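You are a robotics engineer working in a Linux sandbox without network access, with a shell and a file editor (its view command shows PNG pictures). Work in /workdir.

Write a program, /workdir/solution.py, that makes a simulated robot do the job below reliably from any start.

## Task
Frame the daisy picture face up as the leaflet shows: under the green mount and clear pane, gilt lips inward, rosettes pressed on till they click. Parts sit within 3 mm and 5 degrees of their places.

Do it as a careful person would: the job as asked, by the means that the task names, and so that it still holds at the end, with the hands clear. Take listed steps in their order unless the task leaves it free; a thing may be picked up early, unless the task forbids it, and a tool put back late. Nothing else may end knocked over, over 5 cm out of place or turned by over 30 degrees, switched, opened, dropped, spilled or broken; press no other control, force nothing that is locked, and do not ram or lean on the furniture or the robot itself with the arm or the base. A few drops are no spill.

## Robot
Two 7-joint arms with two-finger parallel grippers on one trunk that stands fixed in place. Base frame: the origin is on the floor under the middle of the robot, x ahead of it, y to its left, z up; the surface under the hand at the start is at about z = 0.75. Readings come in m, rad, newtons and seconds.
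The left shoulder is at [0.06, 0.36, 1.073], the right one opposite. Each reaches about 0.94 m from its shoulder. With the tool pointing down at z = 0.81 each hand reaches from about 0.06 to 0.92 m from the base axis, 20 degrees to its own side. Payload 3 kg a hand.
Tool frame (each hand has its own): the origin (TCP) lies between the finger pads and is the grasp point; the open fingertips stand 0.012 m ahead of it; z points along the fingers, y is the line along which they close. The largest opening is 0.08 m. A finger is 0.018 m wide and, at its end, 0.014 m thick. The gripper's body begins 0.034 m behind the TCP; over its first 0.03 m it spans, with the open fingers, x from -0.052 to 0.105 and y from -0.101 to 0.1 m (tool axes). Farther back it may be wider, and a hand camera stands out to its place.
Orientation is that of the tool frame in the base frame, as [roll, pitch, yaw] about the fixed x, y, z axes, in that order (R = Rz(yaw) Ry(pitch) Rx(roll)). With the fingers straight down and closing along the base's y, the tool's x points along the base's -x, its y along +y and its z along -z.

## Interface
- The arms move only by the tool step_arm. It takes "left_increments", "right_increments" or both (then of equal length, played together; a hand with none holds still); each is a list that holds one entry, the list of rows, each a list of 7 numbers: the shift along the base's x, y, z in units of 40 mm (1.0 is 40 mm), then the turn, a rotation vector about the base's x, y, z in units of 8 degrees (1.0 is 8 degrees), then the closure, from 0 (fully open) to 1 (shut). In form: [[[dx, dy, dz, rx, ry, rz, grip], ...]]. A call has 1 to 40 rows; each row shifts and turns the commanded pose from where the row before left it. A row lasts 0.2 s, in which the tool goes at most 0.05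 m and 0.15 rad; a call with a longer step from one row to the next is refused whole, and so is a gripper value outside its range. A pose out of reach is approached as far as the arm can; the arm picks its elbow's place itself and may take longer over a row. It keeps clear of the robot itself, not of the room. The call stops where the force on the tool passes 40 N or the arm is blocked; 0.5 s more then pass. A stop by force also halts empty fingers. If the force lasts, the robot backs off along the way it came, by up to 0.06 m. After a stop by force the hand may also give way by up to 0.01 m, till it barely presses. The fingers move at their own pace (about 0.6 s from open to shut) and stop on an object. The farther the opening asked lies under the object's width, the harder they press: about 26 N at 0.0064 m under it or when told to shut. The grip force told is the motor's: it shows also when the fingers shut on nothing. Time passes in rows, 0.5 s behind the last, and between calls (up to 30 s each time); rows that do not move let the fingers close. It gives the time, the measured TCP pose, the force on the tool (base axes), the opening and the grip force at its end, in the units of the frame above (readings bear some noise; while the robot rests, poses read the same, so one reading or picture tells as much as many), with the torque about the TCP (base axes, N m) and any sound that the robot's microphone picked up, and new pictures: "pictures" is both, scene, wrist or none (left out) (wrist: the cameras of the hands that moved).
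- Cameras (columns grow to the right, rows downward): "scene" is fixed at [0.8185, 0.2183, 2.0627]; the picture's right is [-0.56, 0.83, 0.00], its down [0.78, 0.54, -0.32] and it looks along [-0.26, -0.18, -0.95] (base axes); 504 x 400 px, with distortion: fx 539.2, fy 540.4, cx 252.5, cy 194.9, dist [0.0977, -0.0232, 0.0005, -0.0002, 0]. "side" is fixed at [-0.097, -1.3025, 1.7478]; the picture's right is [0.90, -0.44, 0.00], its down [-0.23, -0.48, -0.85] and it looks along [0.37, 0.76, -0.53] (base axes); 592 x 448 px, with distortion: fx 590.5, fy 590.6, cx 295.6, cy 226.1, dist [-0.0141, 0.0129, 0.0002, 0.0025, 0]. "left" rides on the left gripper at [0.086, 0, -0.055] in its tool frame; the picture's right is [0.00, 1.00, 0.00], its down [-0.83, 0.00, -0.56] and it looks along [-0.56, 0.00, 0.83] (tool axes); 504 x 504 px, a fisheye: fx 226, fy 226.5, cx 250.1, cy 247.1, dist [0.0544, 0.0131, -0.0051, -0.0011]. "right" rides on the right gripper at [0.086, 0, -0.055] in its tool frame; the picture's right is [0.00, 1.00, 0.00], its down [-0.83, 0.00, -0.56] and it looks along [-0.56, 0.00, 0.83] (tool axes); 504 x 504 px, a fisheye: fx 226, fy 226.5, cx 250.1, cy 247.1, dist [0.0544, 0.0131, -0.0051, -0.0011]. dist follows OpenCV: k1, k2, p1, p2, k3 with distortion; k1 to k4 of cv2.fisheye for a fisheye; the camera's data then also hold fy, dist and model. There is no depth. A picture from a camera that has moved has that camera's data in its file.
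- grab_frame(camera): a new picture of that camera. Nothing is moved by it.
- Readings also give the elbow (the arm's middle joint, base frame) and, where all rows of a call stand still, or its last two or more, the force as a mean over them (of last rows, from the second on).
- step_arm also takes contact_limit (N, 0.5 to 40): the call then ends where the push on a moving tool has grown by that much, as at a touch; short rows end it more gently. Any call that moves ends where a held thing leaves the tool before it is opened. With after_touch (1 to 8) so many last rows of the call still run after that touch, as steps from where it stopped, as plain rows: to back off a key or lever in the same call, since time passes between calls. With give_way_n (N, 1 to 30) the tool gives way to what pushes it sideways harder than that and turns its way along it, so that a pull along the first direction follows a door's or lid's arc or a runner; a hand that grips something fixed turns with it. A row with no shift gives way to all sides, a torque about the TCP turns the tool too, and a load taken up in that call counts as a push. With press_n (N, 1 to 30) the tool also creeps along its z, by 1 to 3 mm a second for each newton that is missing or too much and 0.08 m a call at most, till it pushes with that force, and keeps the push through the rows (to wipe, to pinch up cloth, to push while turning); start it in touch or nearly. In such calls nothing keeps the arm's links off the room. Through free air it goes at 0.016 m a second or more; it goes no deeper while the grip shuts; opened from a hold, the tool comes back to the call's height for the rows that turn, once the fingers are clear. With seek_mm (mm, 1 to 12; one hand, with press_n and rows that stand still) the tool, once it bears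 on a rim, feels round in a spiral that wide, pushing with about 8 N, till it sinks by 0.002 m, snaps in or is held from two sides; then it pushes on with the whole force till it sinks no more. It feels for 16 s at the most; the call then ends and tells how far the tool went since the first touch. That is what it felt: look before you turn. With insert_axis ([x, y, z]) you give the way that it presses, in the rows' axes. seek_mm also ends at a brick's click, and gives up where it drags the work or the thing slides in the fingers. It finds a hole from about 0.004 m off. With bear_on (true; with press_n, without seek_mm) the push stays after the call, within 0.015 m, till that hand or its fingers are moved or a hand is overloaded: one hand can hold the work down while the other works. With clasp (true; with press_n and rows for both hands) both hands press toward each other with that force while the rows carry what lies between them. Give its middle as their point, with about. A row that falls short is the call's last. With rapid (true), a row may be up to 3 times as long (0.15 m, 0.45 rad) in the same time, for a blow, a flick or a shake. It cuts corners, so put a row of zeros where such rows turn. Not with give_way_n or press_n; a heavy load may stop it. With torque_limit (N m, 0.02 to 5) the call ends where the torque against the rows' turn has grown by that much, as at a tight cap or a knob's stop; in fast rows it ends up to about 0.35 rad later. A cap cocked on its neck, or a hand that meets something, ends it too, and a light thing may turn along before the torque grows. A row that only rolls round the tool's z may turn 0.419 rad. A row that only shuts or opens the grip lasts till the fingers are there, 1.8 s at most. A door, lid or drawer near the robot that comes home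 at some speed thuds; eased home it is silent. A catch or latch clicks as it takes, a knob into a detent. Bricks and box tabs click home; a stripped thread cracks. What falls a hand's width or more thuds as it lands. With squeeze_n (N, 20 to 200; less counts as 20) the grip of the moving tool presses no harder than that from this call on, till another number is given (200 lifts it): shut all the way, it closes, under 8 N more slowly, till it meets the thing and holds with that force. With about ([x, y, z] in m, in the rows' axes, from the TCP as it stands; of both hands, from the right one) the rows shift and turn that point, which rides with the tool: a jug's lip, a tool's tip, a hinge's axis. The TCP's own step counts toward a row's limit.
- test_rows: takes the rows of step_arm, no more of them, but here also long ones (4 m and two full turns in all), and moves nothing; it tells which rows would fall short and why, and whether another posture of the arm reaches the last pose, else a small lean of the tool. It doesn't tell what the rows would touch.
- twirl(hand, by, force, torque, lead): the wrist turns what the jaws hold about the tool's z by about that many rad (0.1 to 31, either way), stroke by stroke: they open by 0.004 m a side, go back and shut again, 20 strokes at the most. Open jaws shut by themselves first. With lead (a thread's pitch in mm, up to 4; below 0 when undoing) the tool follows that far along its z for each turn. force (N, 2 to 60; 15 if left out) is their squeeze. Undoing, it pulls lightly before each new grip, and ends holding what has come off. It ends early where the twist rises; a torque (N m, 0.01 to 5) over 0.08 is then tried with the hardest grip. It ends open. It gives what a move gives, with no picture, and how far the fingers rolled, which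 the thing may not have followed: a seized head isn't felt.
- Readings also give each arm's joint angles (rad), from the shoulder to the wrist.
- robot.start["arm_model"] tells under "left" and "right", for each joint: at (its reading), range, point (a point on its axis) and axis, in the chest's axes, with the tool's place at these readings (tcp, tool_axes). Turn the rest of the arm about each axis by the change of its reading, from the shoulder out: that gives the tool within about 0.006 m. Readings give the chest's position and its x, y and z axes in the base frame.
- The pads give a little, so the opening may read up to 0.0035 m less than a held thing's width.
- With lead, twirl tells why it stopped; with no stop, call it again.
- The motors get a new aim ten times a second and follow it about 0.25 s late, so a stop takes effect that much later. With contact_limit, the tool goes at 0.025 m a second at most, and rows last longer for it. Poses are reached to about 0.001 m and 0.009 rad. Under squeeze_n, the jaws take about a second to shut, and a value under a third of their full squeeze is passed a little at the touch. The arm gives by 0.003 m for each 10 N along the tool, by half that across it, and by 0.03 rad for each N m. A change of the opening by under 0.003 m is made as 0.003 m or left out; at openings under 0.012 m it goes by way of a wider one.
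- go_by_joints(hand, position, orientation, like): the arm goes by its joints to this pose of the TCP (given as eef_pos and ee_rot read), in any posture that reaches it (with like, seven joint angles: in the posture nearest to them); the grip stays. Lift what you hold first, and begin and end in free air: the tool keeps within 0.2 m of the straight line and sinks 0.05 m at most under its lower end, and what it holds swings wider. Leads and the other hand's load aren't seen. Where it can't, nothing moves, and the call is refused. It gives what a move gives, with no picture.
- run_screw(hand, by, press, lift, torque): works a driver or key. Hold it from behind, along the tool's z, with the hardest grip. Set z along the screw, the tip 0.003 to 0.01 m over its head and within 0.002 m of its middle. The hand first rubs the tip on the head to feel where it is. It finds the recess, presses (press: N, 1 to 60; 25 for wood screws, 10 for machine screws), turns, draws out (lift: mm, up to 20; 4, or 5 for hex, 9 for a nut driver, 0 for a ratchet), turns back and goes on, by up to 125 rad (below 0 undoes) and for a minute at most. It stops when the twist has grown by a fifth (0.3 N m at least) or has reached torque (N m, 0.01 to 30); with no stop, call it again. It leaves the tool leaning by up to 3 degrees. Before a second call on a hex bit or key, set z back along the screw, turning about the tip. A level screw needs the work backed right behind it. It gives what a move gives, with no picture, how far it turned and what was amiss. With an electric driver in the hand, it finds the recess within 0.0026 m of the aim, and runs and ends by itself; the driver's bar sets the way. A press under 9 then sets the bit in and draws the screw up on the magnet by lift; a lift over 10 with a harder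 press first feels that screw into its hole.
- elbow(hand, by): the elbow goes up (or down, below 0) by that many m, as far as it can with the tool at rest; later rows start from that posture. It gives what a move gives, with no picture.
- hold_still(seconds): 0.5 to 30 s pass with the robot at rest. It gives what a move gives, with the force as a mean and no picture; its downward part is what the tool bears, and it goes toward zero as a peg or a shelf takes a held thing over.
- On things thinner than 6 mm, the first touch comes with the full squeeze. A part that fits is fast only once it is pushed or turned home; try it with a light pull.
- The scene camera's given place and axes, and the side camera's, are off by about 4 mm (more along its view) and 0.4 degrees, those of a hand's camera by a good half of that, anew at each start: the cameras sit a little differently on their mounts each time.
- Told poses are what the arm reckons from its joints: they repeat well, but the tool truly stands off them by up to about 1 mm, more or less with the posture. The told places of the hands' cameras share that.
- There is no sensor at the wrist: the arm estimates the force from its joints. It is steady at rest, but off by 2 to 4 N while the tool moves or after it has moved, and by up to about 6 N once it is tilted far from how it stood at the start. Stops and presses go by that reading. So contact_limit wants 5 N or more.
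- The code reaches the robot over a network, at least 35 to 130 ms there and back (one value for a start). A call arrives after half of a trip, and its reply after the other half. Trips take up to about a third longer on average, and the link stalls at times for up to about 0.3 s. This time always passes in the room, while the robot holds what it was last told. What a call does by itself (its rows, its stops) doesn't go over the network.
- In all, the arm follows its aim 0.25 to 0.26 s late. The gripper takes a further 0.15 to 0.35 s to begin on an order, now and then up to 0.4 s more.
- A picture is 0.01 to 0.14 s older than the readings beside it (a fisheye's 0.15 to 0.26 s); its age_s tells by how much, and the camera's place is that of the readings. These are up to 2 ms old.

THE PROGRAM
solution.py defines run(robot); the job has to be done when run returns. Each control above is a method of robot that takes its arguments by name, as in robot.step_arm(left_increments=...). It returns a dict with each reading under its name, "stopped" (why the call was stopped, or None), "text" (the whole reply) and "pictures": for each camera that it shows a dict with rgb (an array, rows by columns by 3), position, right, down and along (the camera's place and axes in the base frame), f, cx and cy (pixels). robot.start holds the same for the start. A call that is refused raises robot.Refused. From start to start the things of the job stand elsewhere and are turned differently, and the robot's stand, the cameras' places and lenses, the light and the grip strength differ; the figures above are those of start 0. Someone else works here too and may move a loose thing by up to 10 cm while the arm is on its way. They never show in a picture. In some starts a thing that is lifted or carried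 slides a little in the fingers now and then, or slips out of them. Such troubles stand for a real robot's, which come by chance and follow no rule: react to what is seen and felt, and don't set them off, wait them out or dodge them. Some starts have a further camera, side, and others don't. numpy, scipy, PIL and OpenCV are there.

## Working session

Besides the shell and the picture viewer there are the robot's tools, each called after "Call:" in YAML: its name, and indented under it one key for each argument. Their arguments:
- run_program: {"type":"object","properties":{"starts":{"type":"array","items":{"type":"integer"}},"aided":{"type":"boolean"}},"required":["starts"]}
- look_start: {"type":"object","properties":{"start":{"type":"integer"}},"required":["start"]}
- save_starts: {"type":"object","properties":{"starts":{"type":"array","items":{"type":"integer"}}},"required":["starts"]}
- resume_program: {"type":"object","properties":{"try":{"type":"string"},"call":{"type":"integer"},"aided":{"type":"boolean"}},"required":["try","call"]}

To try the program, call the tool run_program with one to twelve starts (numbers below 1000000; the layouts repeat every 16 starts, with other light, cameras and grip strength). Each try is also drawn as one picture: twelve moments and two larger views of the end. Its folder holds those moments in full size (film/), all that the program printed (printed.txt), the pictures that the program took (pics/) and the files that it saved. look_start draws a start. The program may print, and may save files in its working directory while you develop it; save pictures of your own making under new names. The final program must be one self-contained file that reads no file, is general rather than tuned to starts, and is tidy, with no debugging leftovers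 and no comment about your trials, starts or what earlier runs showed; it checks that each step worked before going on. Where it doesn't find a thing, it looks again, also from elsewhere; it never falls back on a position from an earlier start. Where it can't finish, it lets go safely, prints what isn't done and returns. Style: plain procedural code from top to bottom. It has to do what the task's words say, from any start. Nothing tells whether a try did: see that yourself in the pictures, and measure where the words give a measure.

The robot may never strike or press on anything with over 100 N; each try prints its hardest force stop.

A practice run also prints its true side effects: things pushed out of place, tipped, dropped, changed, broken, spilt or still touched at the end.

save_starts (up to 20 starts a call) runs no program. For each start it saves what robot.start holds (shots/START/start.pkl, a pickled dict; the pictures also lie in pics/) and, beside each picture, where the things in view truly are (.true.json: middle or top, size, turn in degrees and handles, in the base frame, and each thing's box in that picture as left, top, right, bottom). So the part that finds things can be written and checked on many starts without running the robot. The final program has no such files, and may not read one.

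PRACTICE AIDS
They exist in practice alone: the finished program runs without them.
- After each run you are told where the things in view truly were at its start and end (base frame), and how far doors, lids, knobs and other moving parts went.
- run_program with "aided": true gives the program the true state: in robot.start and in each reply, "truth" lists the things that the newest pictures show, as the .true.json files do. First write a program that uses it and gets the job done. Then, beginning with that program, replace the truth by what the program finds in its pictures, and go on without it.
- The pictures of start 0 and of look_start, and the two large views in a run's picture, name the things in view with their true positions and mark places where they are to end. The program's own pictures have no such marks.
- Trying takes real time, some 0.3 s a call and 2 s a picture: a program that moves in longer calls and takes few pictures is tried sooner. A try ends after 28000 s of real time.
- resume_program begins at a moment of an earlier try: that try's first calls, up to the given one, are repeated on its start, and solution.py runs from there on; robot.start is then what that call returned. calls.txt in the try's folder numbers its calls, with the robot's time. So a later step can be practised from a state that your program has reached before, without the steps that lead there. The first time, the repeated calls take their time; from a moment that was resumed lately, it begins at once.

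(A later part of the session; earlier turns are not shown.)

View /workdir/pics/a.png

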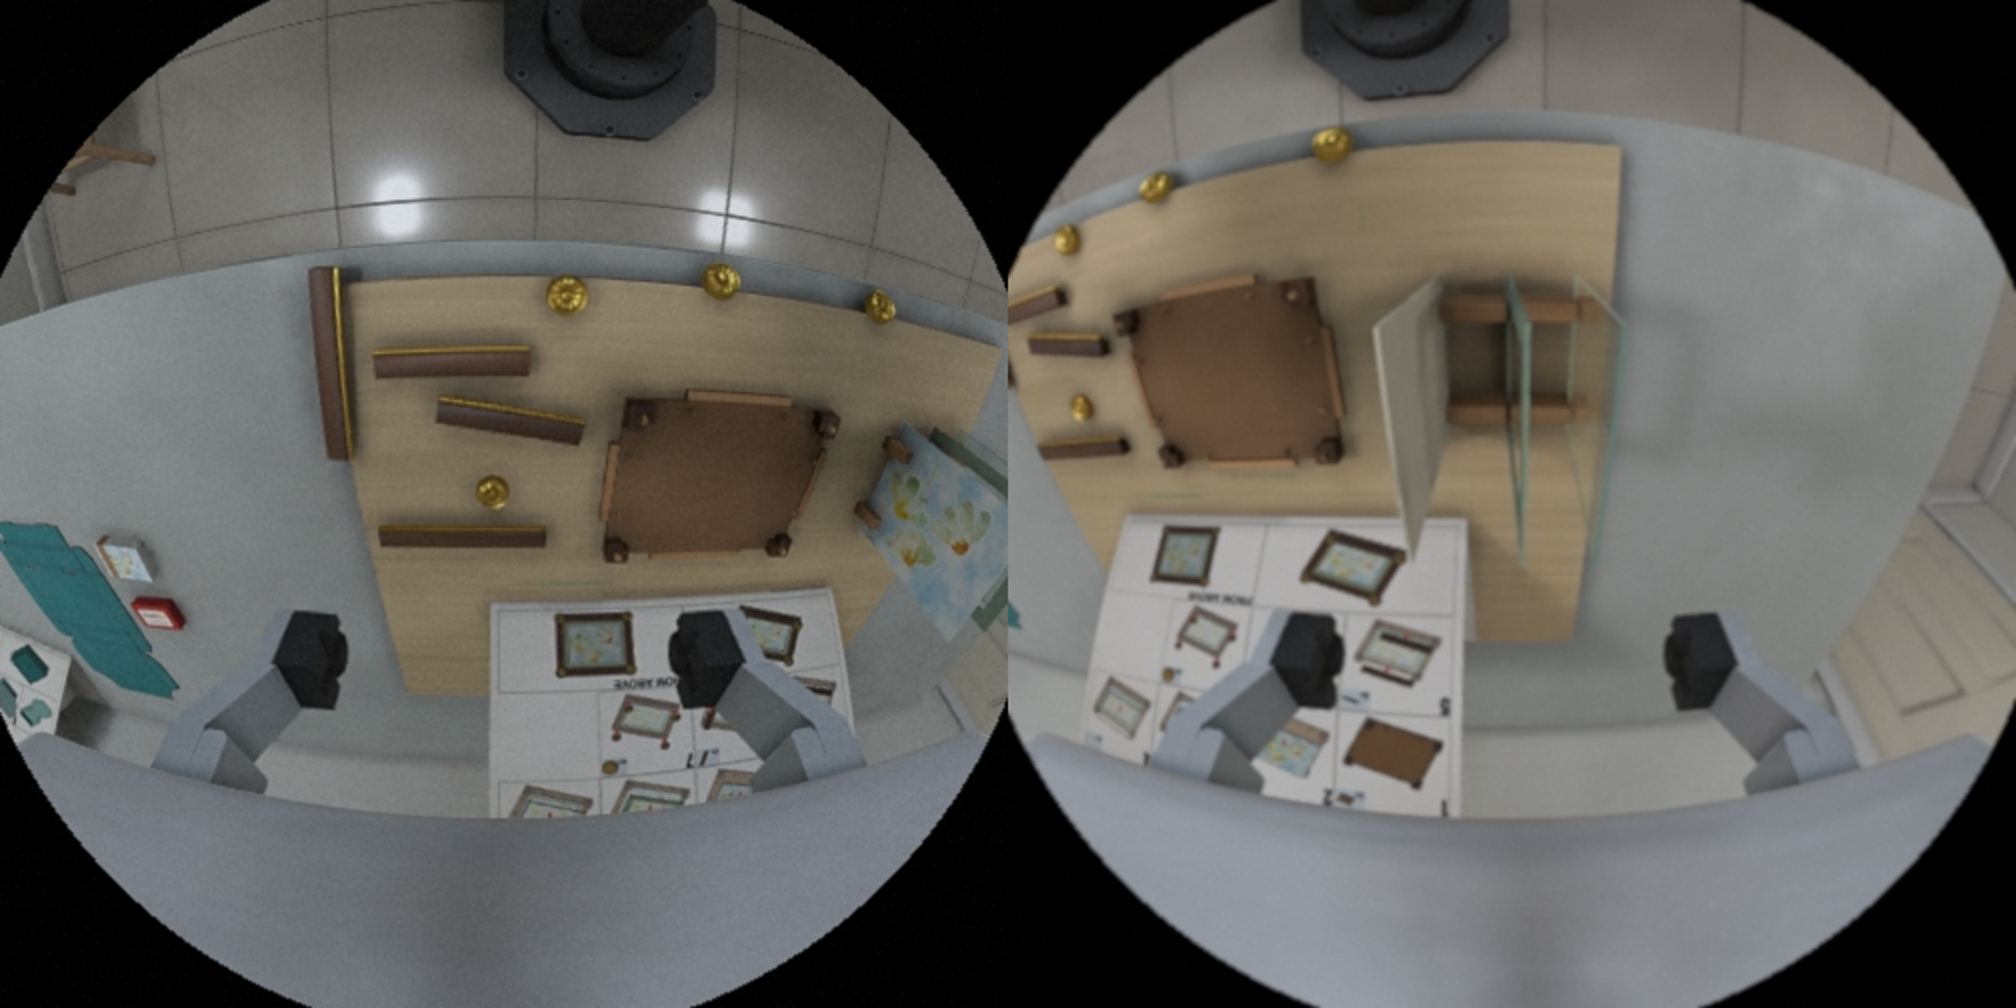

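View /workdir/pics/b.png

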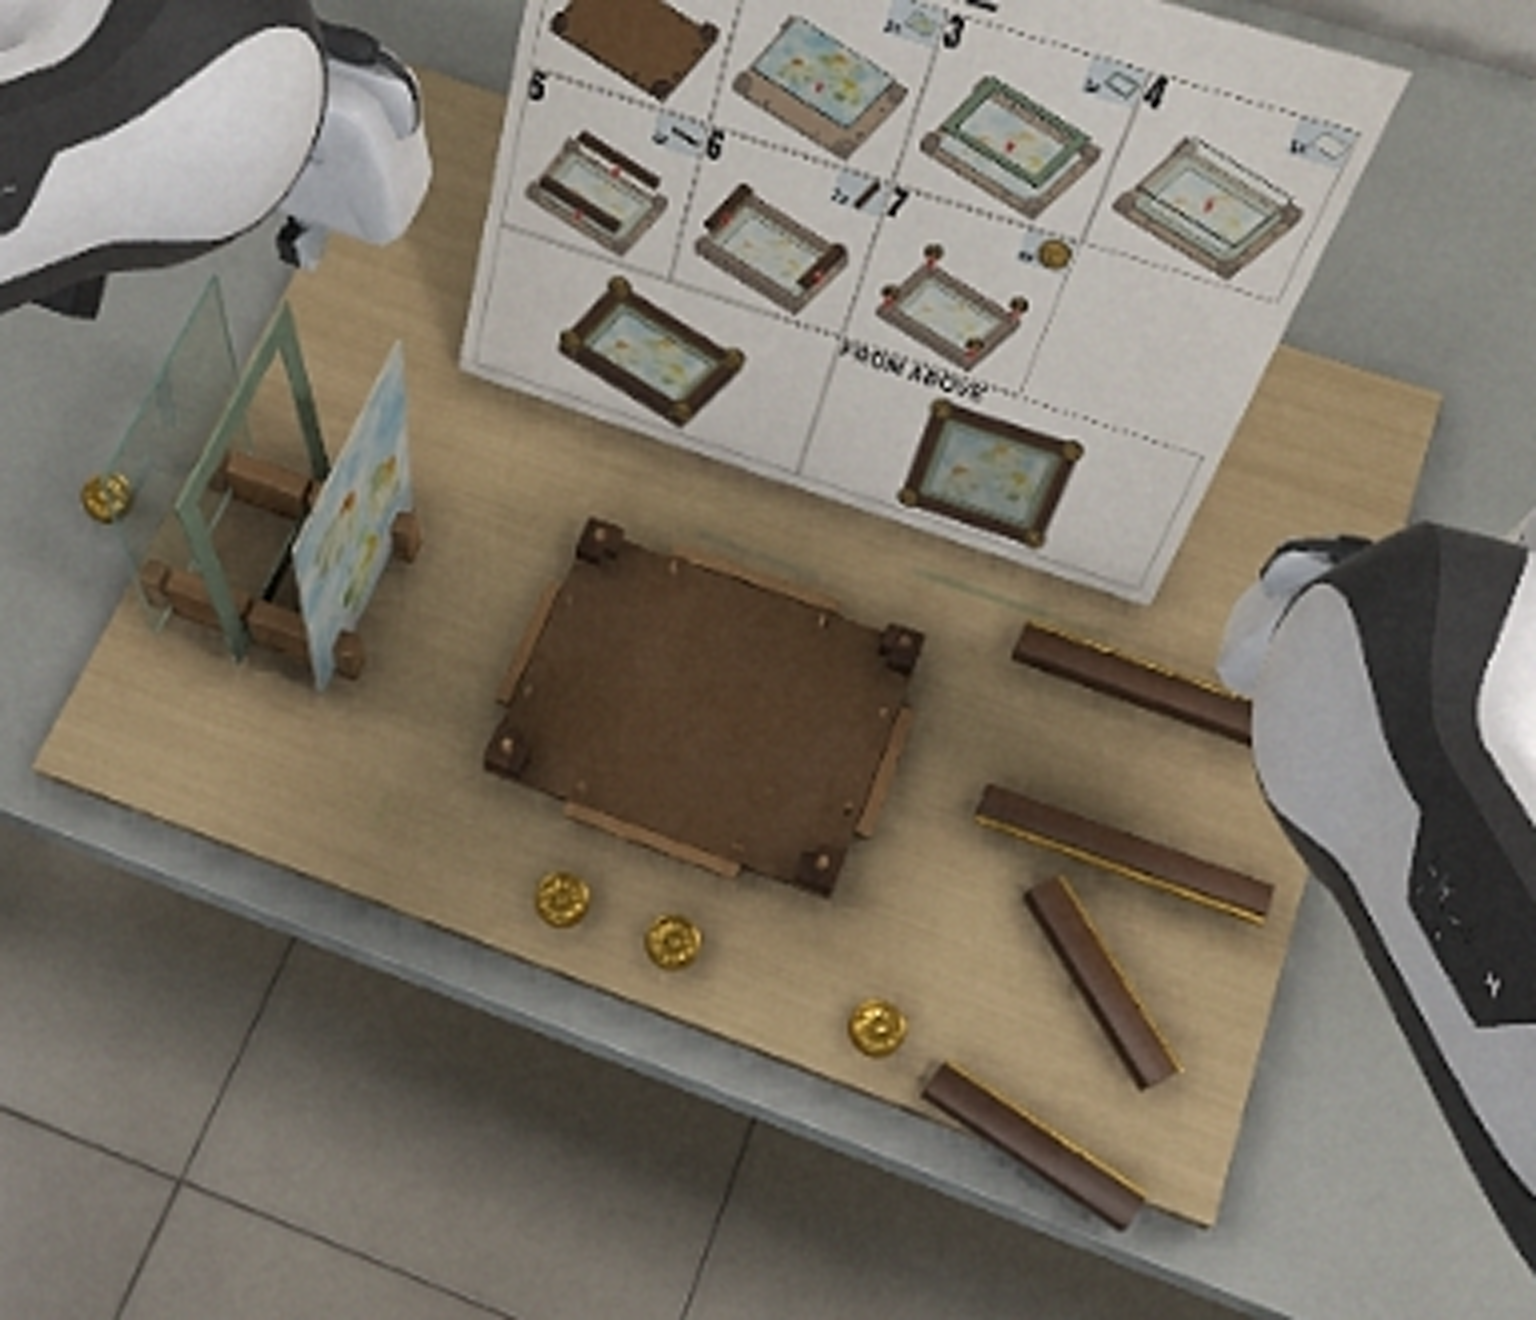

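```bash
mkdir -p /workdir/dev; cd /workdir; cat > dev/lib0.py <<'E'
import numpy as np, cv2, pickle, json
from scipy.spatial.transform import Rotation as Rot

S = {}
def begin(robot):
    S['robot'] = robot; S['r'] = robot.start; S['n'] = 0
    S['grip'] = {h: (0.0 if robot.start[h+'_opening'] > 0.078 else 1.0) for h in ('left', 'right')}
def pose(h):
    r = S['r']
    return np.array(r[h+'_eef_pos']), Rot.from_euler('xyz', r[h+'_ee_rot']).as_matrix()
def rz(a): return Rot.from_euler('z', a, degrees=True).as_matrix()
def ry(a): return Rot.from_euler('y', a, degrees=True).as_matrix()
def rx(a): return Rot.from_euler('x', a, degrees=True).as_matrix()
DOWN = np.diag([-1., 1, -1])
def rows_to(p0, R0, p, R, g, step=0.04, turn=0.13):
    d = np.asarray(p) - p0; w = Rot.from_matrix(R @ R0.T).as_rotvec()
    n = int(max(1, np.ceil(np.linalg.norm(d)/step), np.ceil(np.linalg.norm(w)/turn)))
    return [[*(d/n/0.04), *(w/n/np.radians(8)), g]]*n
def step(h, rows, **kw):
    for i in range(0, len(rows), 40):
        r = S['robot'].step_arm(**{h+'_increments': [[[float(x) for x in q] for q in rows[i:i+40]]]}, **kw)
        S['r'] = r
        if r['stopped']:
            print('STOP', r['stopped']); break
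    return r
def move(h, p, R=None, g=None, step_=0.04, turn=0.13, **kw):
    p0, R0 = pose(h)
    if R is None: R = R0
    if g is not None: S['grip'][h] = g
    r = step(h, rows_to(p0, R0, p, R, S['grip'][h], step_, turn), **kw)
    p1, R1 = pose(h)
    print(h, 'move', np.round(p, 4), 'err', np.round((p1-p)*1000, 1), np.round(Rot.from_matrix(R1@R.T).as_rotvec(degrees=True), 2), 'F', r[h+'_contact_force'], 'op', r[h+'_opening'], 'q', r[h+'_joint angles'])
    return r
def grip(h, g, **kw):
    S['grip'][h] = g
    r = step(h, [[0]*6+[g]], **kw)
    print(h, 'grip', g, r[h+'_opening'], r[h+'_grasp_force'], r[h+'_contact_force'])
    return r
def snap(cam, name):
    r = S['robot'].grab_frame(camera=cam)
    p = r['pictures'][cam]
    d = dict(pic=p, reading={k: v for k, v in S['r'].items() if k not in ('pictures',)}, truth=r.get('truth'))
    pickle.dump(d, open(f'{name}.pkl', 'wb'))
    return p
CAM = np.array([0.086, 0, -0.055]); ALONG = np.array([-0.5621, 0, 0.8271])
E
cat > dev/e1.py <<'E'
def run(robot):
    begin(robot)
    print(robot.start.get('truth'))
    B = np.array([0.625, -0.03, 0.0])
    move('right', [0.45, -0.42, 1.05], DOWN)
    print(S['r']['text'])
    h = 'left'
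    R = ry(-28) @ DOWN
    for i, (p) in enumerate([[0.70, -0.03, 0.93], [0.79, 0.07, 0.97], [0.79, -0.12, 0.97], [0.75, -0.12, 0.87], [0.75, 0.06, 0.87]]):
        move(h, p, R); snap(h, f'leaf{i}')
    move(h, [0.65, -0.03, 0.95], DOWN)
    move(h, [0.64, -0.03, 0.84], DOWN); snap(h, 'back0')
    move(h, [0.64, -0.03, 0.81], ry(20) @ DOWN); snap(h, 'back1')
    move(h, [0.58, -0.11, 0.805], DOWN); snap(h, 'back2')
    move(h, [0.58, -0.11, 0.805], ry(-30) @ DOWN); snap(h, 'back3')
    move(h, [0.58, -0.03, 0.95], DOWN)
    r = robot.grab_frame(camera='left'); print(r.keys(), r['text'])
E
cat dev/lib0.py dev/e1.py > solution.py
```

```text
(no output)
```

Call:
run_program:
  starts: [0]
  aided: true

```text
start 0: the program ran to its end; ended at 26 s after 22 calls; force stops 0; side effects: none; picture: runs/002_start0/film.png
truly, at the start (base frame, m): frame back middle [0.625, -0.03, 0.775], turned -90.0 degrees; finished daisy picture middle [0.615, 0.169, 0.851], turned 90.0 degrees; window mount middle [0.615, 0.224, 0.851], turned -90.0 degrees; acrylic pane middle [0.615, 0.269, 0.851], turned 90.0 degrees; long frame rail middle [0.68, -0.265, 0.769], turned -90.0 degrees; long frame rail middle [0.518, -0.358, 0.769], turned 176.0 degrees; short frame rail middle [0.563, -0.221, 0.769], turned -100.0 degrees; short frame rail middle [0.515, -0.265, 0.769], turned -90.0 degrees; corner rosette middle [0.446, 0.095, 0.763], turned -108.0 degrees; corner rosette middle [0.447, -0.065, 0.764], turned 141.0 degrees; corner rosette middle [0.634, -0.236, 0.768], turned 4.0 degrees; corner rosette middle [0.467, -0.182, 0.768], turned 103.0 degrees; framing drawing board middle [0.715, -0.03, 0.773], turned -90.0 degrees; leaflet middle [0.872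, -0.03, 0.895], turned -90.0 degrees
truly, at the end (base frame, m): frame back middle [0.625, -0.03, 0.775], turned -90.0 degrees; finished daisy picture middle [0.615, 0.169, 0.851], turned 90.0 degrees; window mount middle [0.615, 0.224, 0.851], turned -90.0 degrees; acrylic pane middle [0.615, 0.269, 0.851], turned 90.0 degrees; long frame rail middle [0.68, -0.265, 0.769], turned -90.0 degrees; long frame rail middle [0.518, -0.358, 0.769], turned 176.0 degrees; short frame rail middle [0.563, -0.221, 0.769], turned -100.0 degrees; short frame rail middle [0.515, -0.265, 0.769], turned -90.0 degrees; corner rosette middle [0.446, 0.095, 0.763], turned -108.0 degrees; corner rosette middle [0.447, -0.065, 0.764], turned 141.0 degrees; corner rosette middle [0.634, -0.236, 0.768], turned 4.0 degrees; corner rosette middle [0.467, -0.182, 0.768], turned 103.0 degrees; framing drawing board middle [0.715, -0.03, 0.773], turned -90.0 degrees; leaflet middle [0.872, -0.03, 0.895], turned -90.0 degrees
: [3.14, -0.002, -3.141]
left_contact_force: [-0.6, 0.3, -1.4]
left_wrist_torque: [-0.13, 0.01, 0.0]
left_opening: 0.0802
left_grasp_force: 0.1
left_joint angles: [0.157, 0.031, 0.103, 2.063, -0.003, 1.049, 0.26]
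left_elbow: [0.1492, 0.337, 1.3859]
right_eef_pos: [0.4498, -0.4209, 1.0503]
right_ee_rot: [3.138, 0.0, -3.14]
right_contact_force: [-2.6, -0.4, -0.6]
right_wrist_torque: [0.13, -0.18, 0.17]
right_opening: 0.0802
right_grasp_force: 0.1
right_joint angles: [-0.012, -0.449, -0.138, 2.581, -0.066, 1.007, -0.103]
right_elbow: [-0.004, -0.3701, 1.3931]
right joints allow a turn about the tool's z of: [3.142, -4.363]
chest position: [0.0002, 0.0001, 1.0729]
chest axes: [[1.0, -0.0001, -0.0001], [0.0001, 1.0, -0.0001], [0.0001, 0.0001, 1.0]]
left move [ 0.7  -0.03  0.93] err [0.8 0.4 0. ] [-0.18  0.04 -0.19] F [-0.9, 0.1, 0.2] op 0.0802 q [0.562, 0.618, -0.003, 1.677, -0.552, 0.485, 1.004]
left move [0.79 0.07 0.97] err [-0.2 -1.3  0.2] [ 0.08 -0.07 -0.05] F [-0.2, 1.4, 0.7] op 0.0802 q [0.346, 0.653, 0.058, 1.529, -0.426, 0.539, 0.703]
left move [ 0.79 -0.12  0.97] err [-0.1  1.9 -0.3] [ 0.08 -0.07  0.01] F [-1.1, -1.1, -0.1] op 0.0802 q [0.606, 1.107, 0.047, 0.721, -0.4, 0.942, 0.794]
left move [ 0.75 -0.12  0.87] err [-0.2 -0.4  0.7] [ 0.08 -0.19  0.01] F [0.8, -1.3, 2.2] op 0.0802 q [0.646, 1.035, -0.009, 1.094, -0.468, 0.663, 0.963]
left move [0.75 0.06 0.87] err [-0.2 -1.3 -0.4] [-0.08  0.21  0.05] F [0.6, 1.2, 2.1] op 0.0802 q [0.421, 0.728, -0.021, 1.672, -0.546, 0.335, 0.89]
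left move [ 0.65 -0.03  0.95] err [-0.3  1.3  0.6] [ 0.09 -0.23 -0.09] F [-0.2, -0.5, -0.6] op 0.0802 q [0.367, 0.62, 0.274, 1.513, -0.188, 1.031, 0.686]
left move [ 0.64 -0.03  0.84] err [0.7 0.1 0. ] [ 0.21  0.4  -0.15] F [0.6, -1.0, 1.9] op 0.0802 q [0.391, 0.766, 0.239, 1.567, -0.22, 0.843, 0.714]
left move [ 0.64 -0.03  0.81] err [-0.9 -0.3 -0.1] [-0.03 -0.12  0.22] F [-0.4, -0.8, 1.2] op 0.0802 q [0.349, 1.014, 0.304, 1.176, -0.079, 1.274, 0.592]
left move [ 0.58  -0.11   0.805] err [ 1.1  1.  -0.7] [-0.21  0.17  0.09] F [-2.3, 0.0, 0.3] op 0.0802 q [0.543, 0.833, 0.227, 1.552, -0.23, 0.784, 0.862]
left move [ 0.58  -0.11   0.805] err [ 0.1 -0.8 -0.3] [-0.08 -0.08  0.27] F [0.1, -1.2, 0.0] op 0.0802 q [0.956, 0.763, -0.243, 1.791, -0.742, 0.309, 1.494]
left move [ 0.58 -0.03  0.95] err [-1.3 -0.2  0.9] [-0.38 -0.23 -0.61] F [-1.1, -0.6, 0.2] op 0.0802 q [0.438, 0.435, 0.23, 1.803, -0.117, 0.911, 0.707]
dict_keys(['stopped', 'text', 'taken', 'truth', 'pictures']) taken
```

```bash
cd /workdir; ls -R runs | head -80; head -c 3000 runs/002_start0/printed.txt; cat runs/002_start0/calls.txt | cut -c1-200 | head -30; cat > dev/mont.py <<'E'
import sys,cv2,pickle,numpy as np
# usage: mont.py out scale cols crop files...
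out,scale,cols=sys.argv[1],float(sys.argv[2]),int(sys.argv[3])
crop=None if sys.argv[4]=='-' else [int(x) for x in sys.argv[4].split(',')]
ims=[]
for f in sys.argv[5:]:
    im=pickle.load(open(f,'rb'))['pic']['rgb'][:,:,::-1] if f.endswith('pkl') else cv2.imread(f)
    if crop: im=im[crop[1]:crop[3],crop[0]:crop[2]]
    ims.append(cv2.resize(np.ascontiguousarray(im),None,fx=scale,fy=scale,interpolation=cv2.INTER_CUBIC if scale>1 else cv2.INTER_AREA))
H=max(i.shape[0] for i in ims);W=max(i.shape[1] for i in ims)
ims=[cv2.copyMakeBorder(i,0,H-i.shape[0],0,W-i.shape[1],0) for i in ims]
while len(ims)%cols: ims.append(np.zeros_like(ims[0]))
cv2.imwrite(out,np.vstack([np.hstack(ims[i:i+cols]) for i in range(0,len(ims),cols)]))
E
R=runs/002_start0; python3 dev/mont.py pics/a.png 2 2 0,0,504,420 $R/leaf[1-4].pkl;  python3 dev/mont.py pics/b.png 2 2 0,0,504,420 $R/back[0-3].pkl
```

```text
runs:
002_start0

runs/002_start0:
back0.pkl
back1.pkl
back2.pkl
back3.pkl
calls.txt
film
film.png
leaf0.pkl
leaf1.pkl
leaf2.pkl
leaf3.pkl
leaf4.pkl
pics
printed.txt
solution.py

runs/002_start0/film:
00_0s.png
01_0s.png
02_7s.png
03_7s.png
04_14s.png
05_14s.png
06_19s.png
07_19s.png
08_25s.png
09_25s.png
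10_26s.png
11_26s.png

runs/002_start0/pics:
000_left.json
000_left.png
000_right.json
000_right.png
000_scene.json
000_scene.png
000_side.json
000_side.png
003_left.json
003_left.png
006_left.json
006_left.png
008_left.json
008_left.png
010_left.json
010_left.png
013_left.json
013_left.png
016_left.json
016_left.png
019_left.json
019_left.png
021_left.json
021_left.png
023_left.json
023_left.png
026_left.json
026_left.png
[{'name': 'frame back', 'centre': [0.625, -0.03, 0.775], 'size': [0.2, 0.16, 0.026], 'yaw': -90.0, 'tilt': 0, 'foot_top_z': [0.762, 0.788]}, {'name': 'finished daisy picture', 'centre': [0.615, 0.169, 0.851], 'size': [0.168, 0.128, 0.002], 'yaw': 90.0, 'tilt': 91, 'foot_top_z': [0.767, 0.935]}, {'name': 'window mount', 'centre': [0.615, 0.224, 0.851], 'size': [0.168, 0.128, 0.002], 'yaw': -90.0, 'tilt': 87, 'foot_top_z': [0.767, 0.935]}, {'name': 'acrylic pane', 'centre': [0.615, 0.269, 0.851], 'size': [0.168, 0.128, 0.002], 'yaw': 90.0, 'tilt': 91, 'foot_top_z': [0.767, 0.935]}, {'name': 'long frame rail', 'centre': [0.68, -0.265, 0.769], 'size': [0.155, 0.022, 0.014], 'yaw': -90.0, 'tilt': 0, 'foot_top_z': [0.762, 0.776]}, {'name': 'long frame rail', 'centre': [0.518, -0.358, 0.769], 'size': [0.155, 0.022, 0.014], 'yaw': 176.0, 'tilt': 0, 'foot_top_z': [0.762, 0.776]}, {'name': 'short frame rail', 'centre': [0.563, -0.221, 0.769], 'size': [0.115, 0.022, 0.014], 'yaw': -100.0, 'tilt': 0, 'foot_top_z': [0.762, 0.776]}, {'name': 'short frame rail', 'centre': [0.515, -0.265, 0.769], 'size': [0.115, 0.022, 0.014], 'yaw': -90.0, 'tilt': 0, 'foot_top_z': [0.762, 0.776]}, {'name': 'corner rosette', 'centre': [0.446, 0.095, 0.763], 'size': [0.03, 0.03, 0.012], 'yaw': -108.0, 'tilt': 38, 'foot_top_z': [0.746, 0.78]}, {'name': 'corner rosette', 'centre': [0.447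, -0.065, 0.764], 'size': [0.03, 0.03, 0.012], 'yaw': 141.0, 'tilt': 40, 'foot_top_z': [0.746, 0.782]}, {'name': 'corner rosette', 'centre': [0.634, -0.236, 0.768], 'size': [0.03, 0.03, 0.012], 'yaw': 4.0, 'tilt': 0, 'foot_top_z': [0.762, 0.774]}, {'name': 'corner rosette', 'centre': [0.467, -0.182, 0.768], 'size': [0.03, 0.03, 0.012], 'yaw': 103.0, 'tilt': 0, 'foot_top_z': [0.762, 0.774]}, {'name': 'framing drawing board', 'centre': [0.715, -0.03, 0.773], 'size': [0.66, 0.52, 0.046], 'yaw': -90.0, 'tilt': 0, 'foot_top_z': [0.75, 0.795]}, {'name': 'leaflet', 'centre': [0.872, -0.03, 0.895], 'size': [0.42, 0.193, 0.265], 'yaw': -90.0, 'tilt': 0, 'foot_top_z': [0.762, 1.028]}]
right move [ 0.45 -0.42  1.05] err [-0.2 -0.9  0.3] [0.21 0.   0.09] F [-2.6, -0.4, -0.6] op 0.0802 q [-0.012, -0.449, -0.138, 2.581, -0.066, 1.007, -0.103]
clock: 1.8
left_eef_pos: [0.5955, 0.2188, 1.0588]
left_ee_rot: [3.14, -0.002, -3.141]
left_contact_force: [-0.6, 0.3, -1.4]
left_wrist_torque: [-0.13, 0.01, 0.0]
left_opening: 0.0802
left_grasp_force: 0.1
left_joint angles: [0.157, 0.031, 0.103, 2.063, -0.003, 1.049, 0.26]
left_elbow: [0.1492, 0.337, 1.3859]
right_eef_pos: [0.4498, -0.4209, 1.0503]
right_ee_rot: [3.138, 0.0, -3.14]
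right_contact_force: [-2.6, -0.4, -0.6]
right_wrist_torque: [0.13, -0.18, 0.17]
right_opening: 0.0802
right_grasp_force: 0.1
right_joint angles: [-0.012, -0.449, -0.138, 2.581, -0.066, 1.007, -0.103]
right_elbow: [-0.004, -0.3701, 1.3931]
right joints allow a turn about the tool's z of: [3.142, -4.363]
chest position: [0.0002, 0.0001, 1.0729]
chest axes: [[1.0, -0.0001, -0.0001], [0.0001, 1.0, -0.1 1.8 s step_arm
2 4.8 s step_arm
3 5.0 s grab_frame
4 7.2 s step_arm
5 7.3 s grab_frame
6 9.9 s step_arm
7 10.0 s grab_frame
8 11.4 s step_arm
9 11.6 s grab_frame
10 14.0 s step_arm
11 14.1 s grab_frame
12 16.3 s step_arm
13 17.6 s step_arm
14 17.7 s grab_frame
15 19.0 s step_arm
16 19.1 s grab_frame
17 21.1 s step_arm
18 21.3 s grab_frame
19 23.7 s step_arm
20 23.8 s grab_frame
21 25.4 s step_arm
22 25.6 s grab_frame
```

View /workdir/pics/a.png

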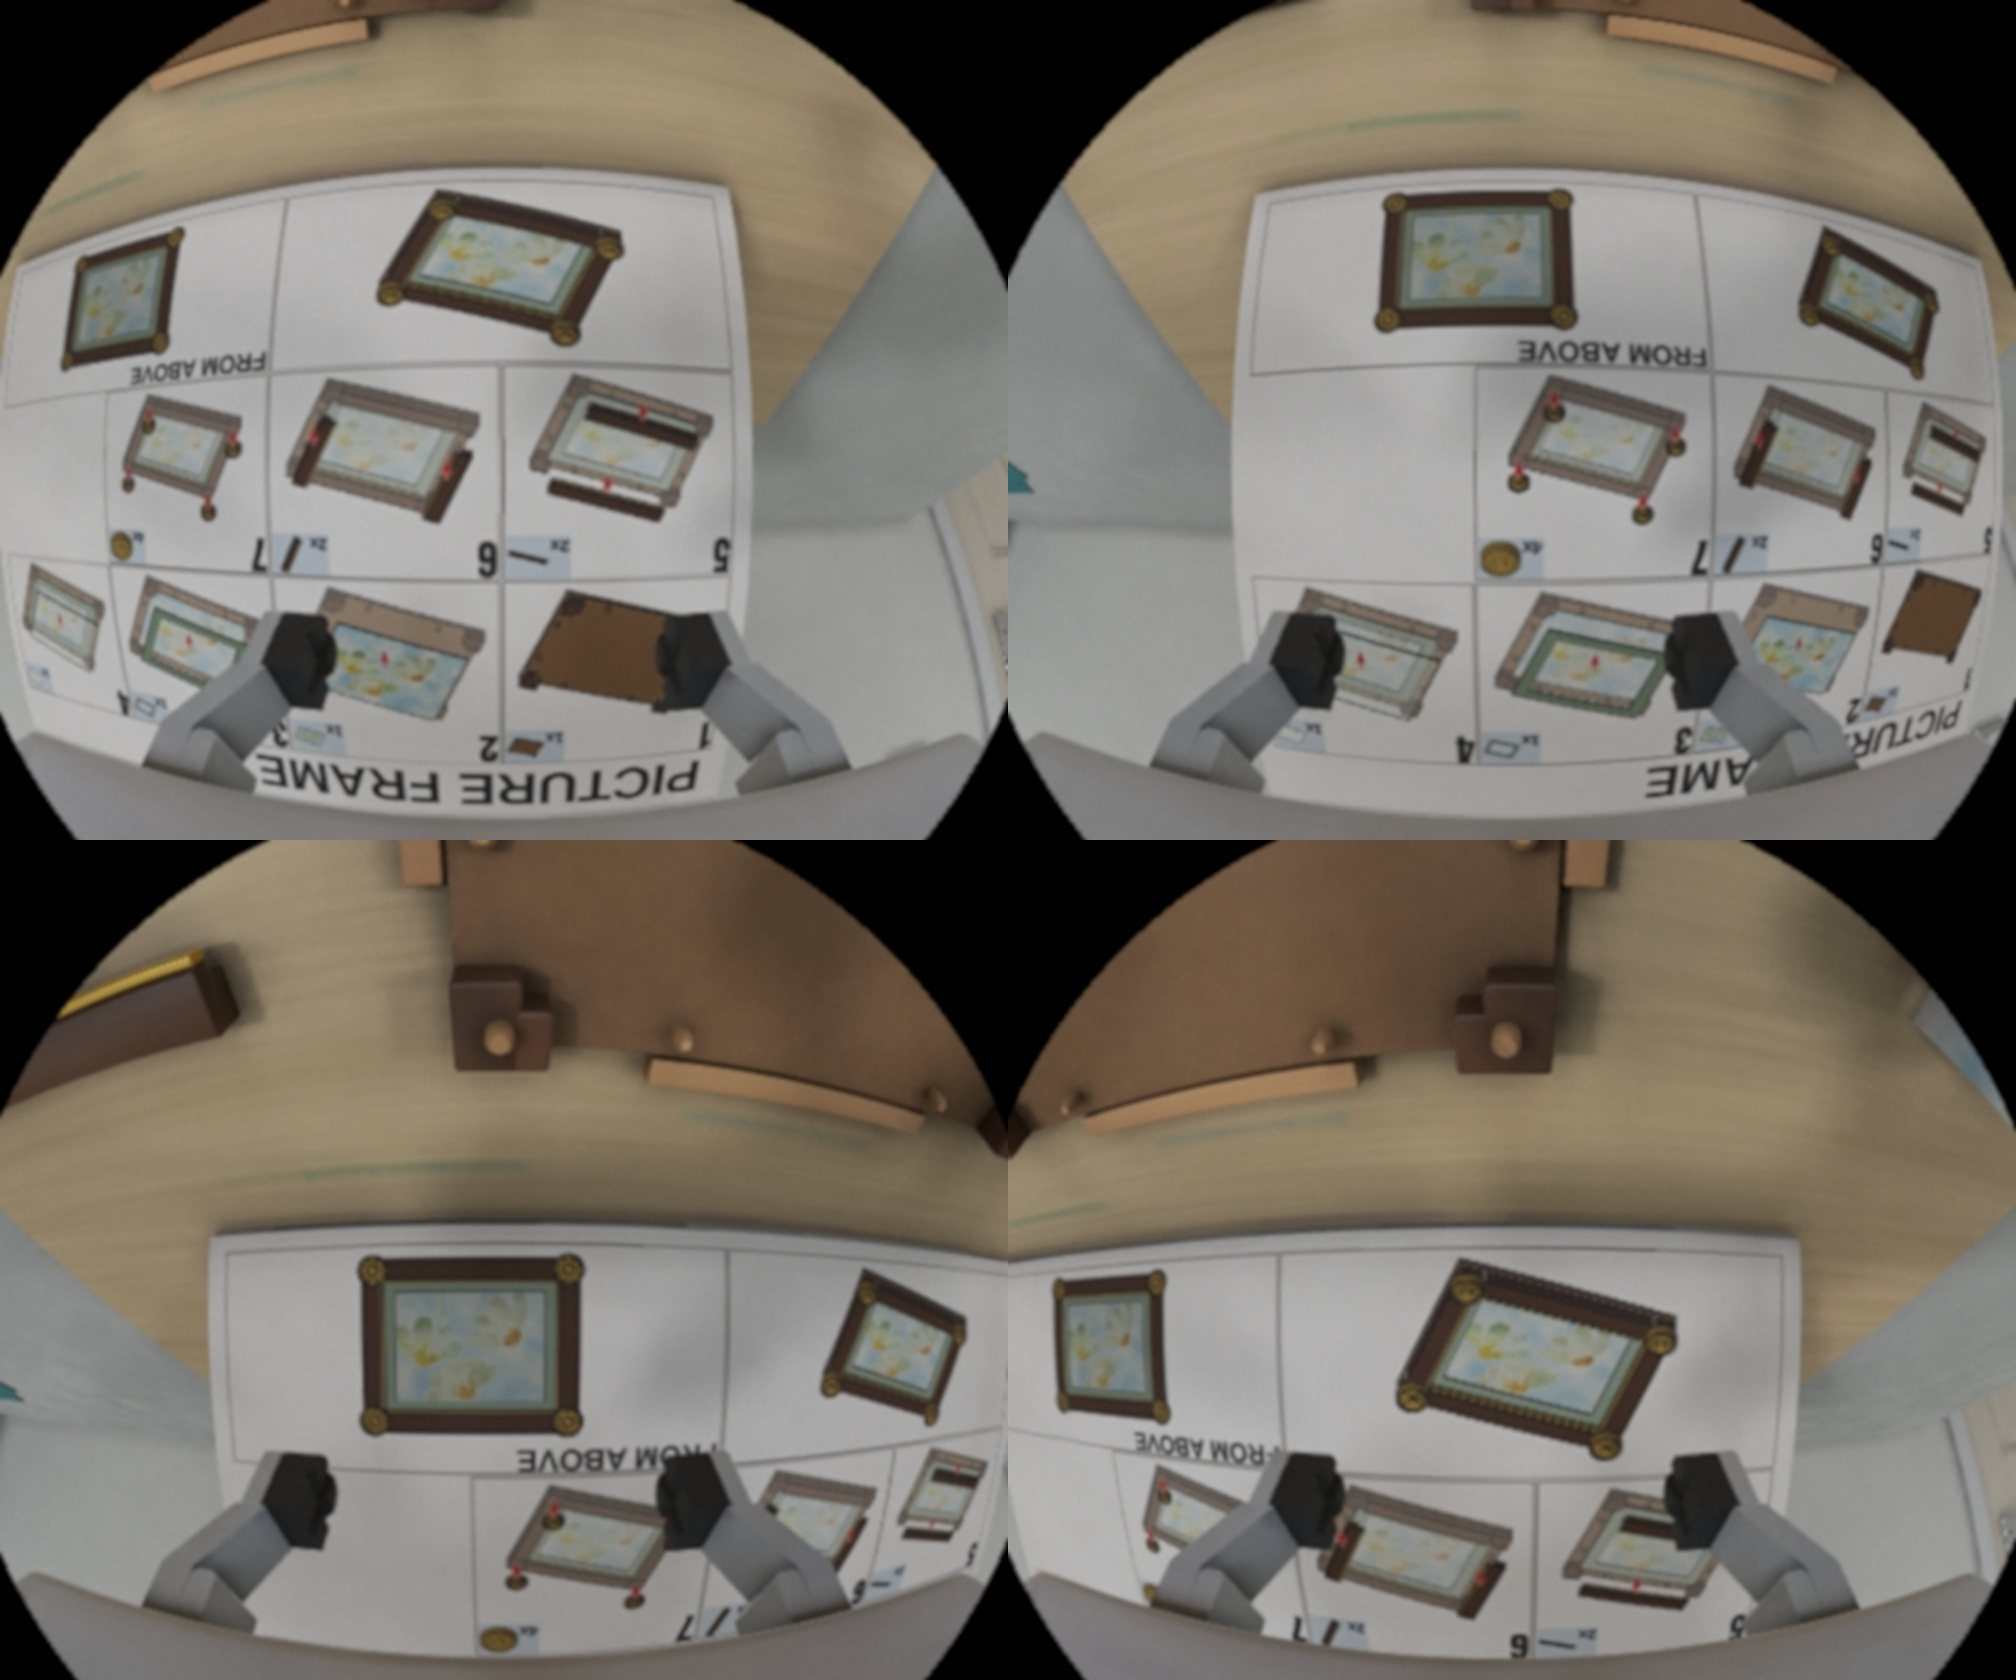

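View /workdir/pics/b.png

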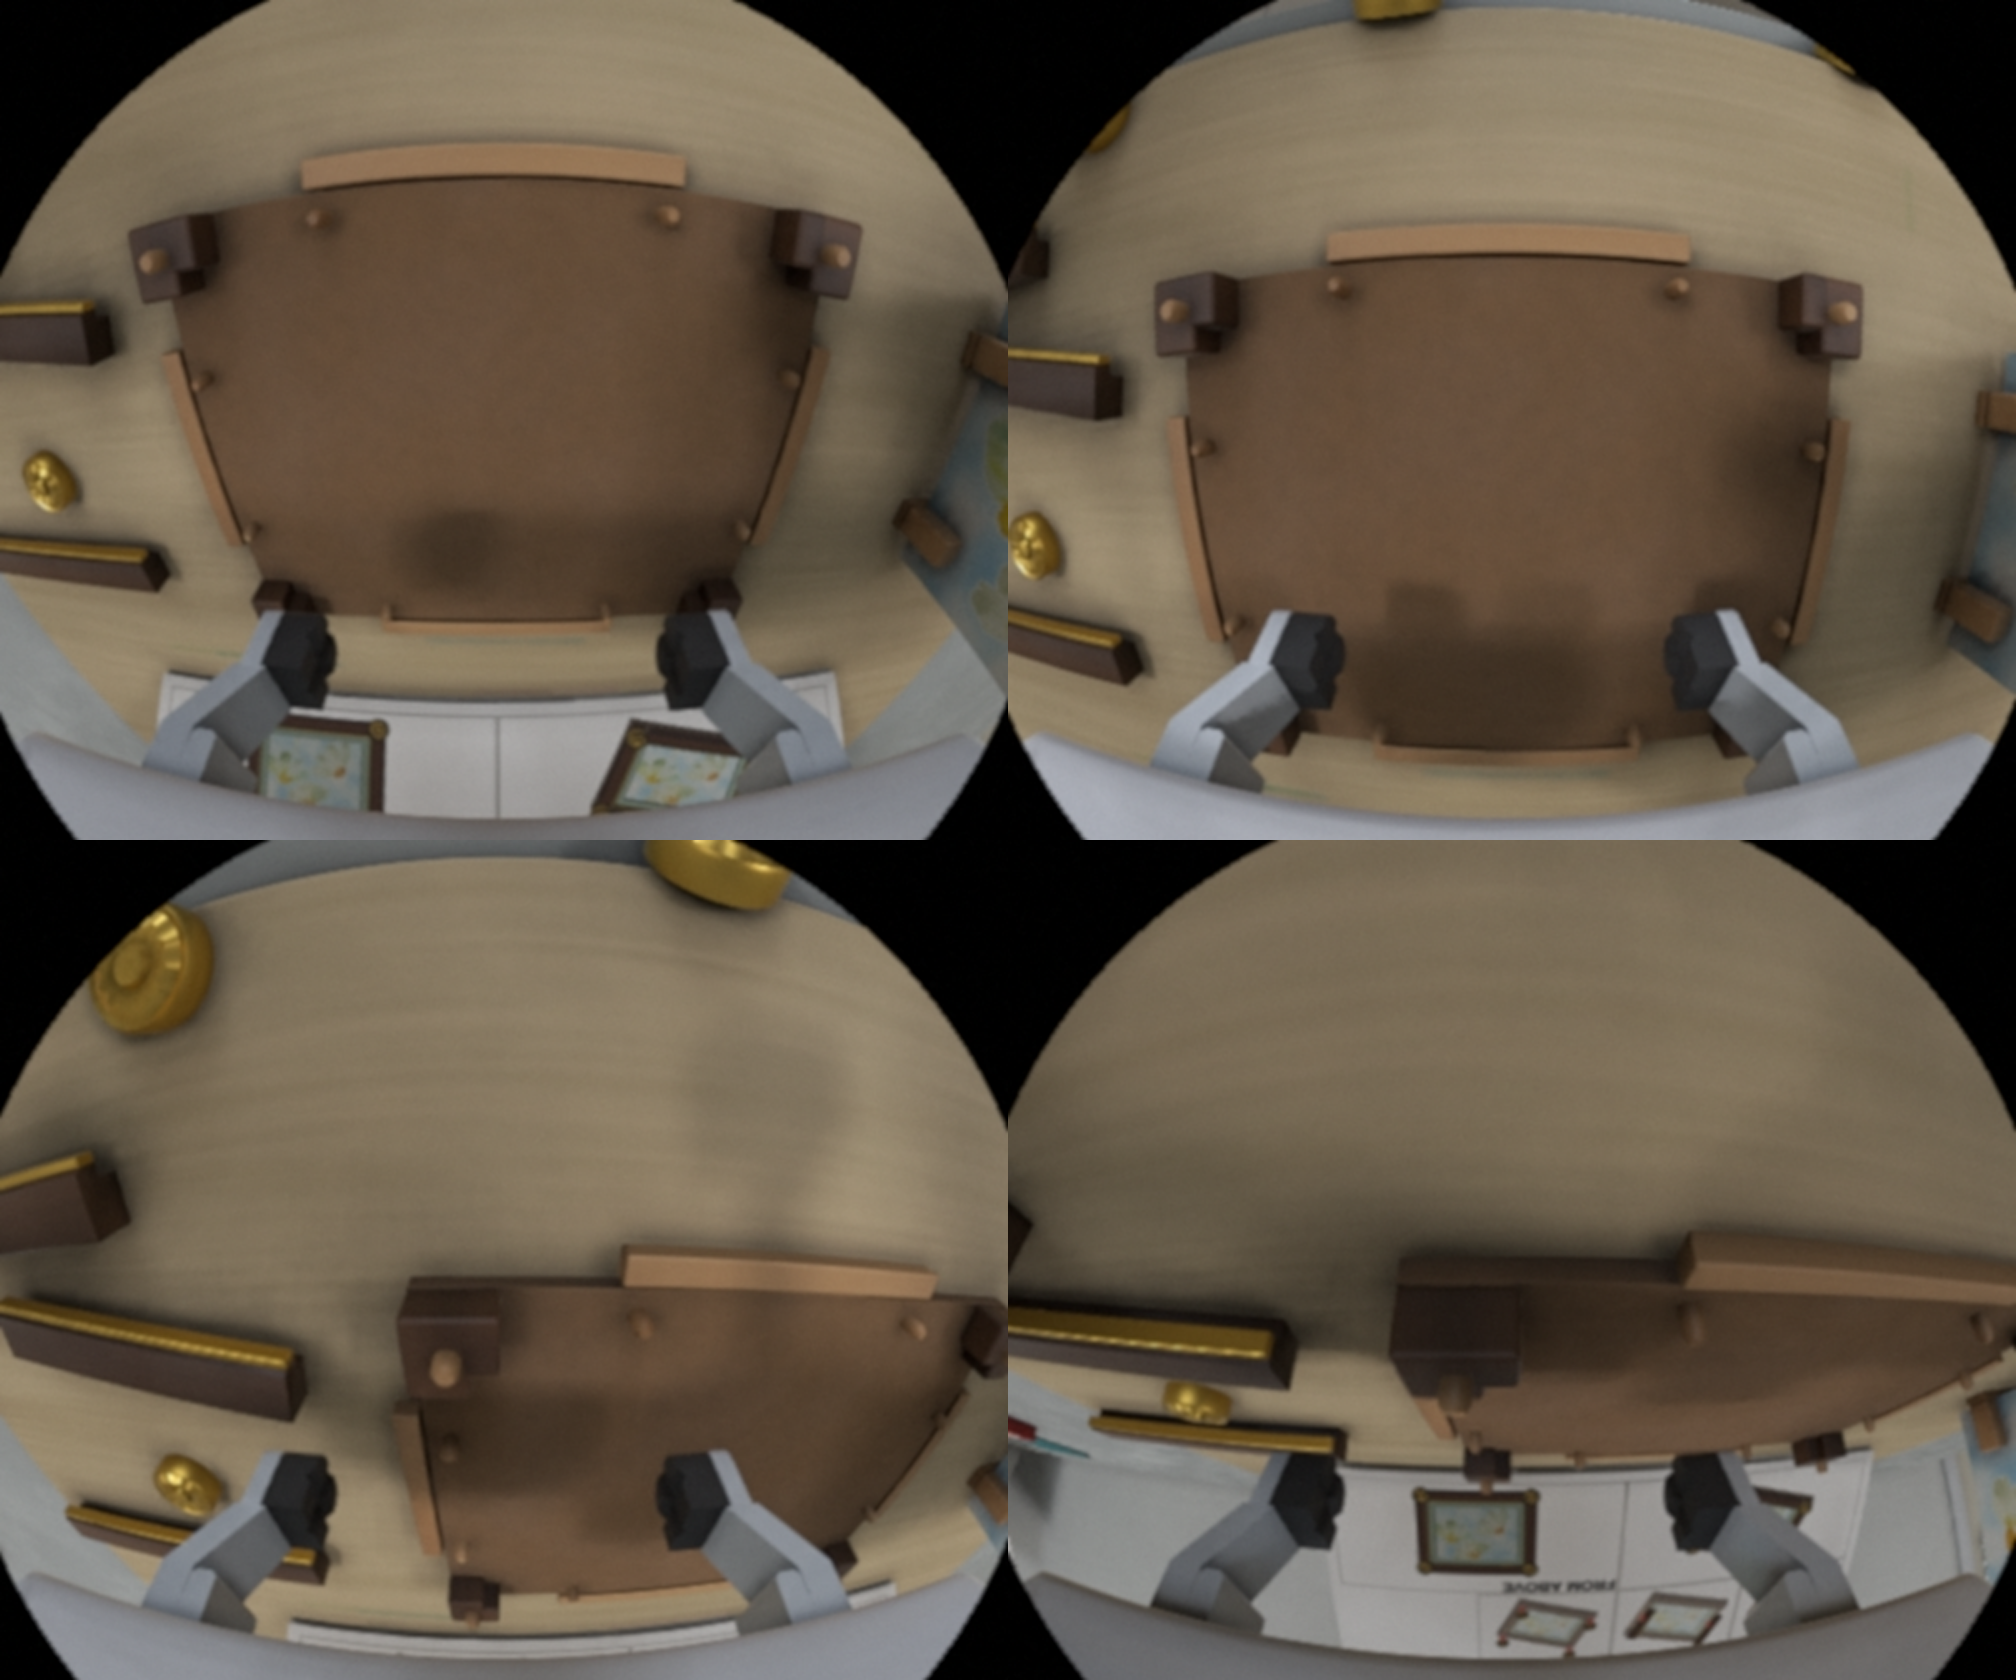

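```bash
cd /workdir; cat > dev/geo.py <<'E'
import numpy as np, cv2, pickle
from scipy.spatial.transform import Rotation as Rot
def load(f):
    d=pickle.load(open(f,'rb')); return d['pic']
def axes(c): return np.array([c['right'],c['down'],c['along']],float)
def project(c,P):
    q=(np.asarray(P,float)-c['position'])@axes(c).T
    k=c['dist']
    if c['model']=='fisheye':
        r=np.hypot(q[...,0],q[...,1])+1e-12; t=np.arctan2(r,q[...,2]); t2=t*t
        s=t*(1+t2*(k[0]+t2*(k[1]+t2*(k[2]+t2*k[3]))))/r
        x,y=q[...,0]*s,q[...,1]*s
    else:
        a,b=q[...,0]/q[...,2],q[...,1]/q[...,2]; r2=a*a+b*b; s=1+r2*(k[0]+r2*(k[1]+r2*k[4]))
        x=a*s+2*k[2]*a*b+k[3]*(r2+2*a*a); y=b*s+k[2]*(r2+2*b*b)+2*k[3]*a*b
    return np.stack([c['f']*x+c['cx'],c['fy']*y+c['cy']],-1)
def ray(c,uv):
    uv=np.asarray(uv,float); x=(uv[...,0]-c['cx'])/c['f']; y=(uv[...,1]-c['cy'])/c['fy']; k=c['dist']
    rd=np.hypot(x,y)+1e-12; t=rd.copy()
    for _ in range(20):
        t2=t*t; t=rd/(1+t2*(k[0]+t2*(k[1]+t2*(k[2]+t2*k[3]))))
    return np.stack([np.sin(t)*x/rd,np.sin(t)*y/rd,np.cos(t)],-1)@axes(c)
def onz(c,uv,z):
    d=ray(c,uv); return c['position']+d*((z-c['position'][2])/d[...,2])[...,None]
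def plane(c,o,u,v,w,h,res):
    """picture of the plane through o (centre); u right, v down"""
    a=(np.arange(int(round(w/res)))+.5)*res-w/2; b=(np.arange(int(round(h/res)))+.5)*res-h/2
    P=np.asarray(o)+a[None,:,None]*np.asarray(u,float)+b[:,None,None]*np.asarray(v,float)
    m=project(c,P).astype(np.float32)
    return cv2.remap(np.ascontiguousarray(c['rgb'][:,:,::-1]),m[...,0],m[...,1],cv2.INTER_CUBIC)
def grid(im,w,h,res,st=0.01,lab=True):
    im=im.copy()
    for k in range(-60,61):
        x=int(round((k*st+w/2)/res)); y=int(round((k*st+h/2)/res))
        col=(0,255,255) if k==0 else (255,255,0)
        ov=im.copy(); cv2.line(ov,(x,0),(x,im.shape[0]),col,1); cv2.line(ov,(0,y),(im.shape[1],y),col,1)
        im=cv2.addWeighted(ov,0.25,im,0.75,0)
    return im
def top(c,x,y,z,w,h,res): return plane(c,[x,y,z],[0,-1,0],[-1,0,0],w,h,res)
E
cat > dev/e2.py <<'E'
def run(robot):
    begin(robot)
    B = np.array([0.625, -0.03, 0.0])
    move('left', [0.45, 0.42, 1.05], DOWN)
    h = 'right'
    n = 0
    for yaw, pitch, cam in [(0, 25, [0,0,0.93]), (0, 25, [0,0,0.88]), (90, 25, [0,0,0.88]), (-90, 25, [0,0,0.88]),
                            (0, 15, [-0.07,-0.09,0.86]), (0, 15, [-0.07,0.0,0.86]), (0, 10, [0.05,-0.09,0.86]), (90, 15, [0,-0.09,0.86]),
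                            (0, -30, [-0.15,-0.09,0.81]), (0, -30, [-0.15,-0.03,0.81])]:
        R = rz(yaw) @ ry(pitch) @ DOWN
        p = B + cam - R @ CAM
        move(h, p, R); snap(h, f'b{n}'); n += 1
    move(h, [0.55, -0.2, 0.95], DOWN)
    # rail from the end and from above
    for yaw, pitch, cam in [(0, 15, [0.515,-0.265,0.86]), (90, -30, [0.515,-0.39,0.82]), (0, -30, [0.45,-0.265,0.82]), (0,15,[0.634,-0.236,0.85]), (0,15,[0.44,-0.065,0.85]), (90,-20,[0.44,-0.135,0.82])]:
        R = rz(yaw) @ ry(pitch) @ DOWN
        p = cam - R @ CAM
        p0, R0 = pose(h)
        move(h, p0+[0,0,0.05], R0); move(h, p+[0,0,0.05], R)
        move(h, p, R); snap(h, f'r{n}'); n += 1
    move(h, [0.45, -0.25, 0.95], DOWN)
    move(h, [0.45, -0.4, 1.0], DOWN)
    h = 'left'
    for yaw, pitch, cam in [(0, 10, [0.58,0.22,1.03]), (0, -30, [0.42,0.22,0.99])]:
        R = rz(yaw) @ ry(pitch) @ DOWN
        p = cam - R @ CAM
        move(h, p, R); snap(h, f's{n}'); n += 1
E
cat dev/lib0.py dev/e2.py > solution.py
```

```text
(no output)
```

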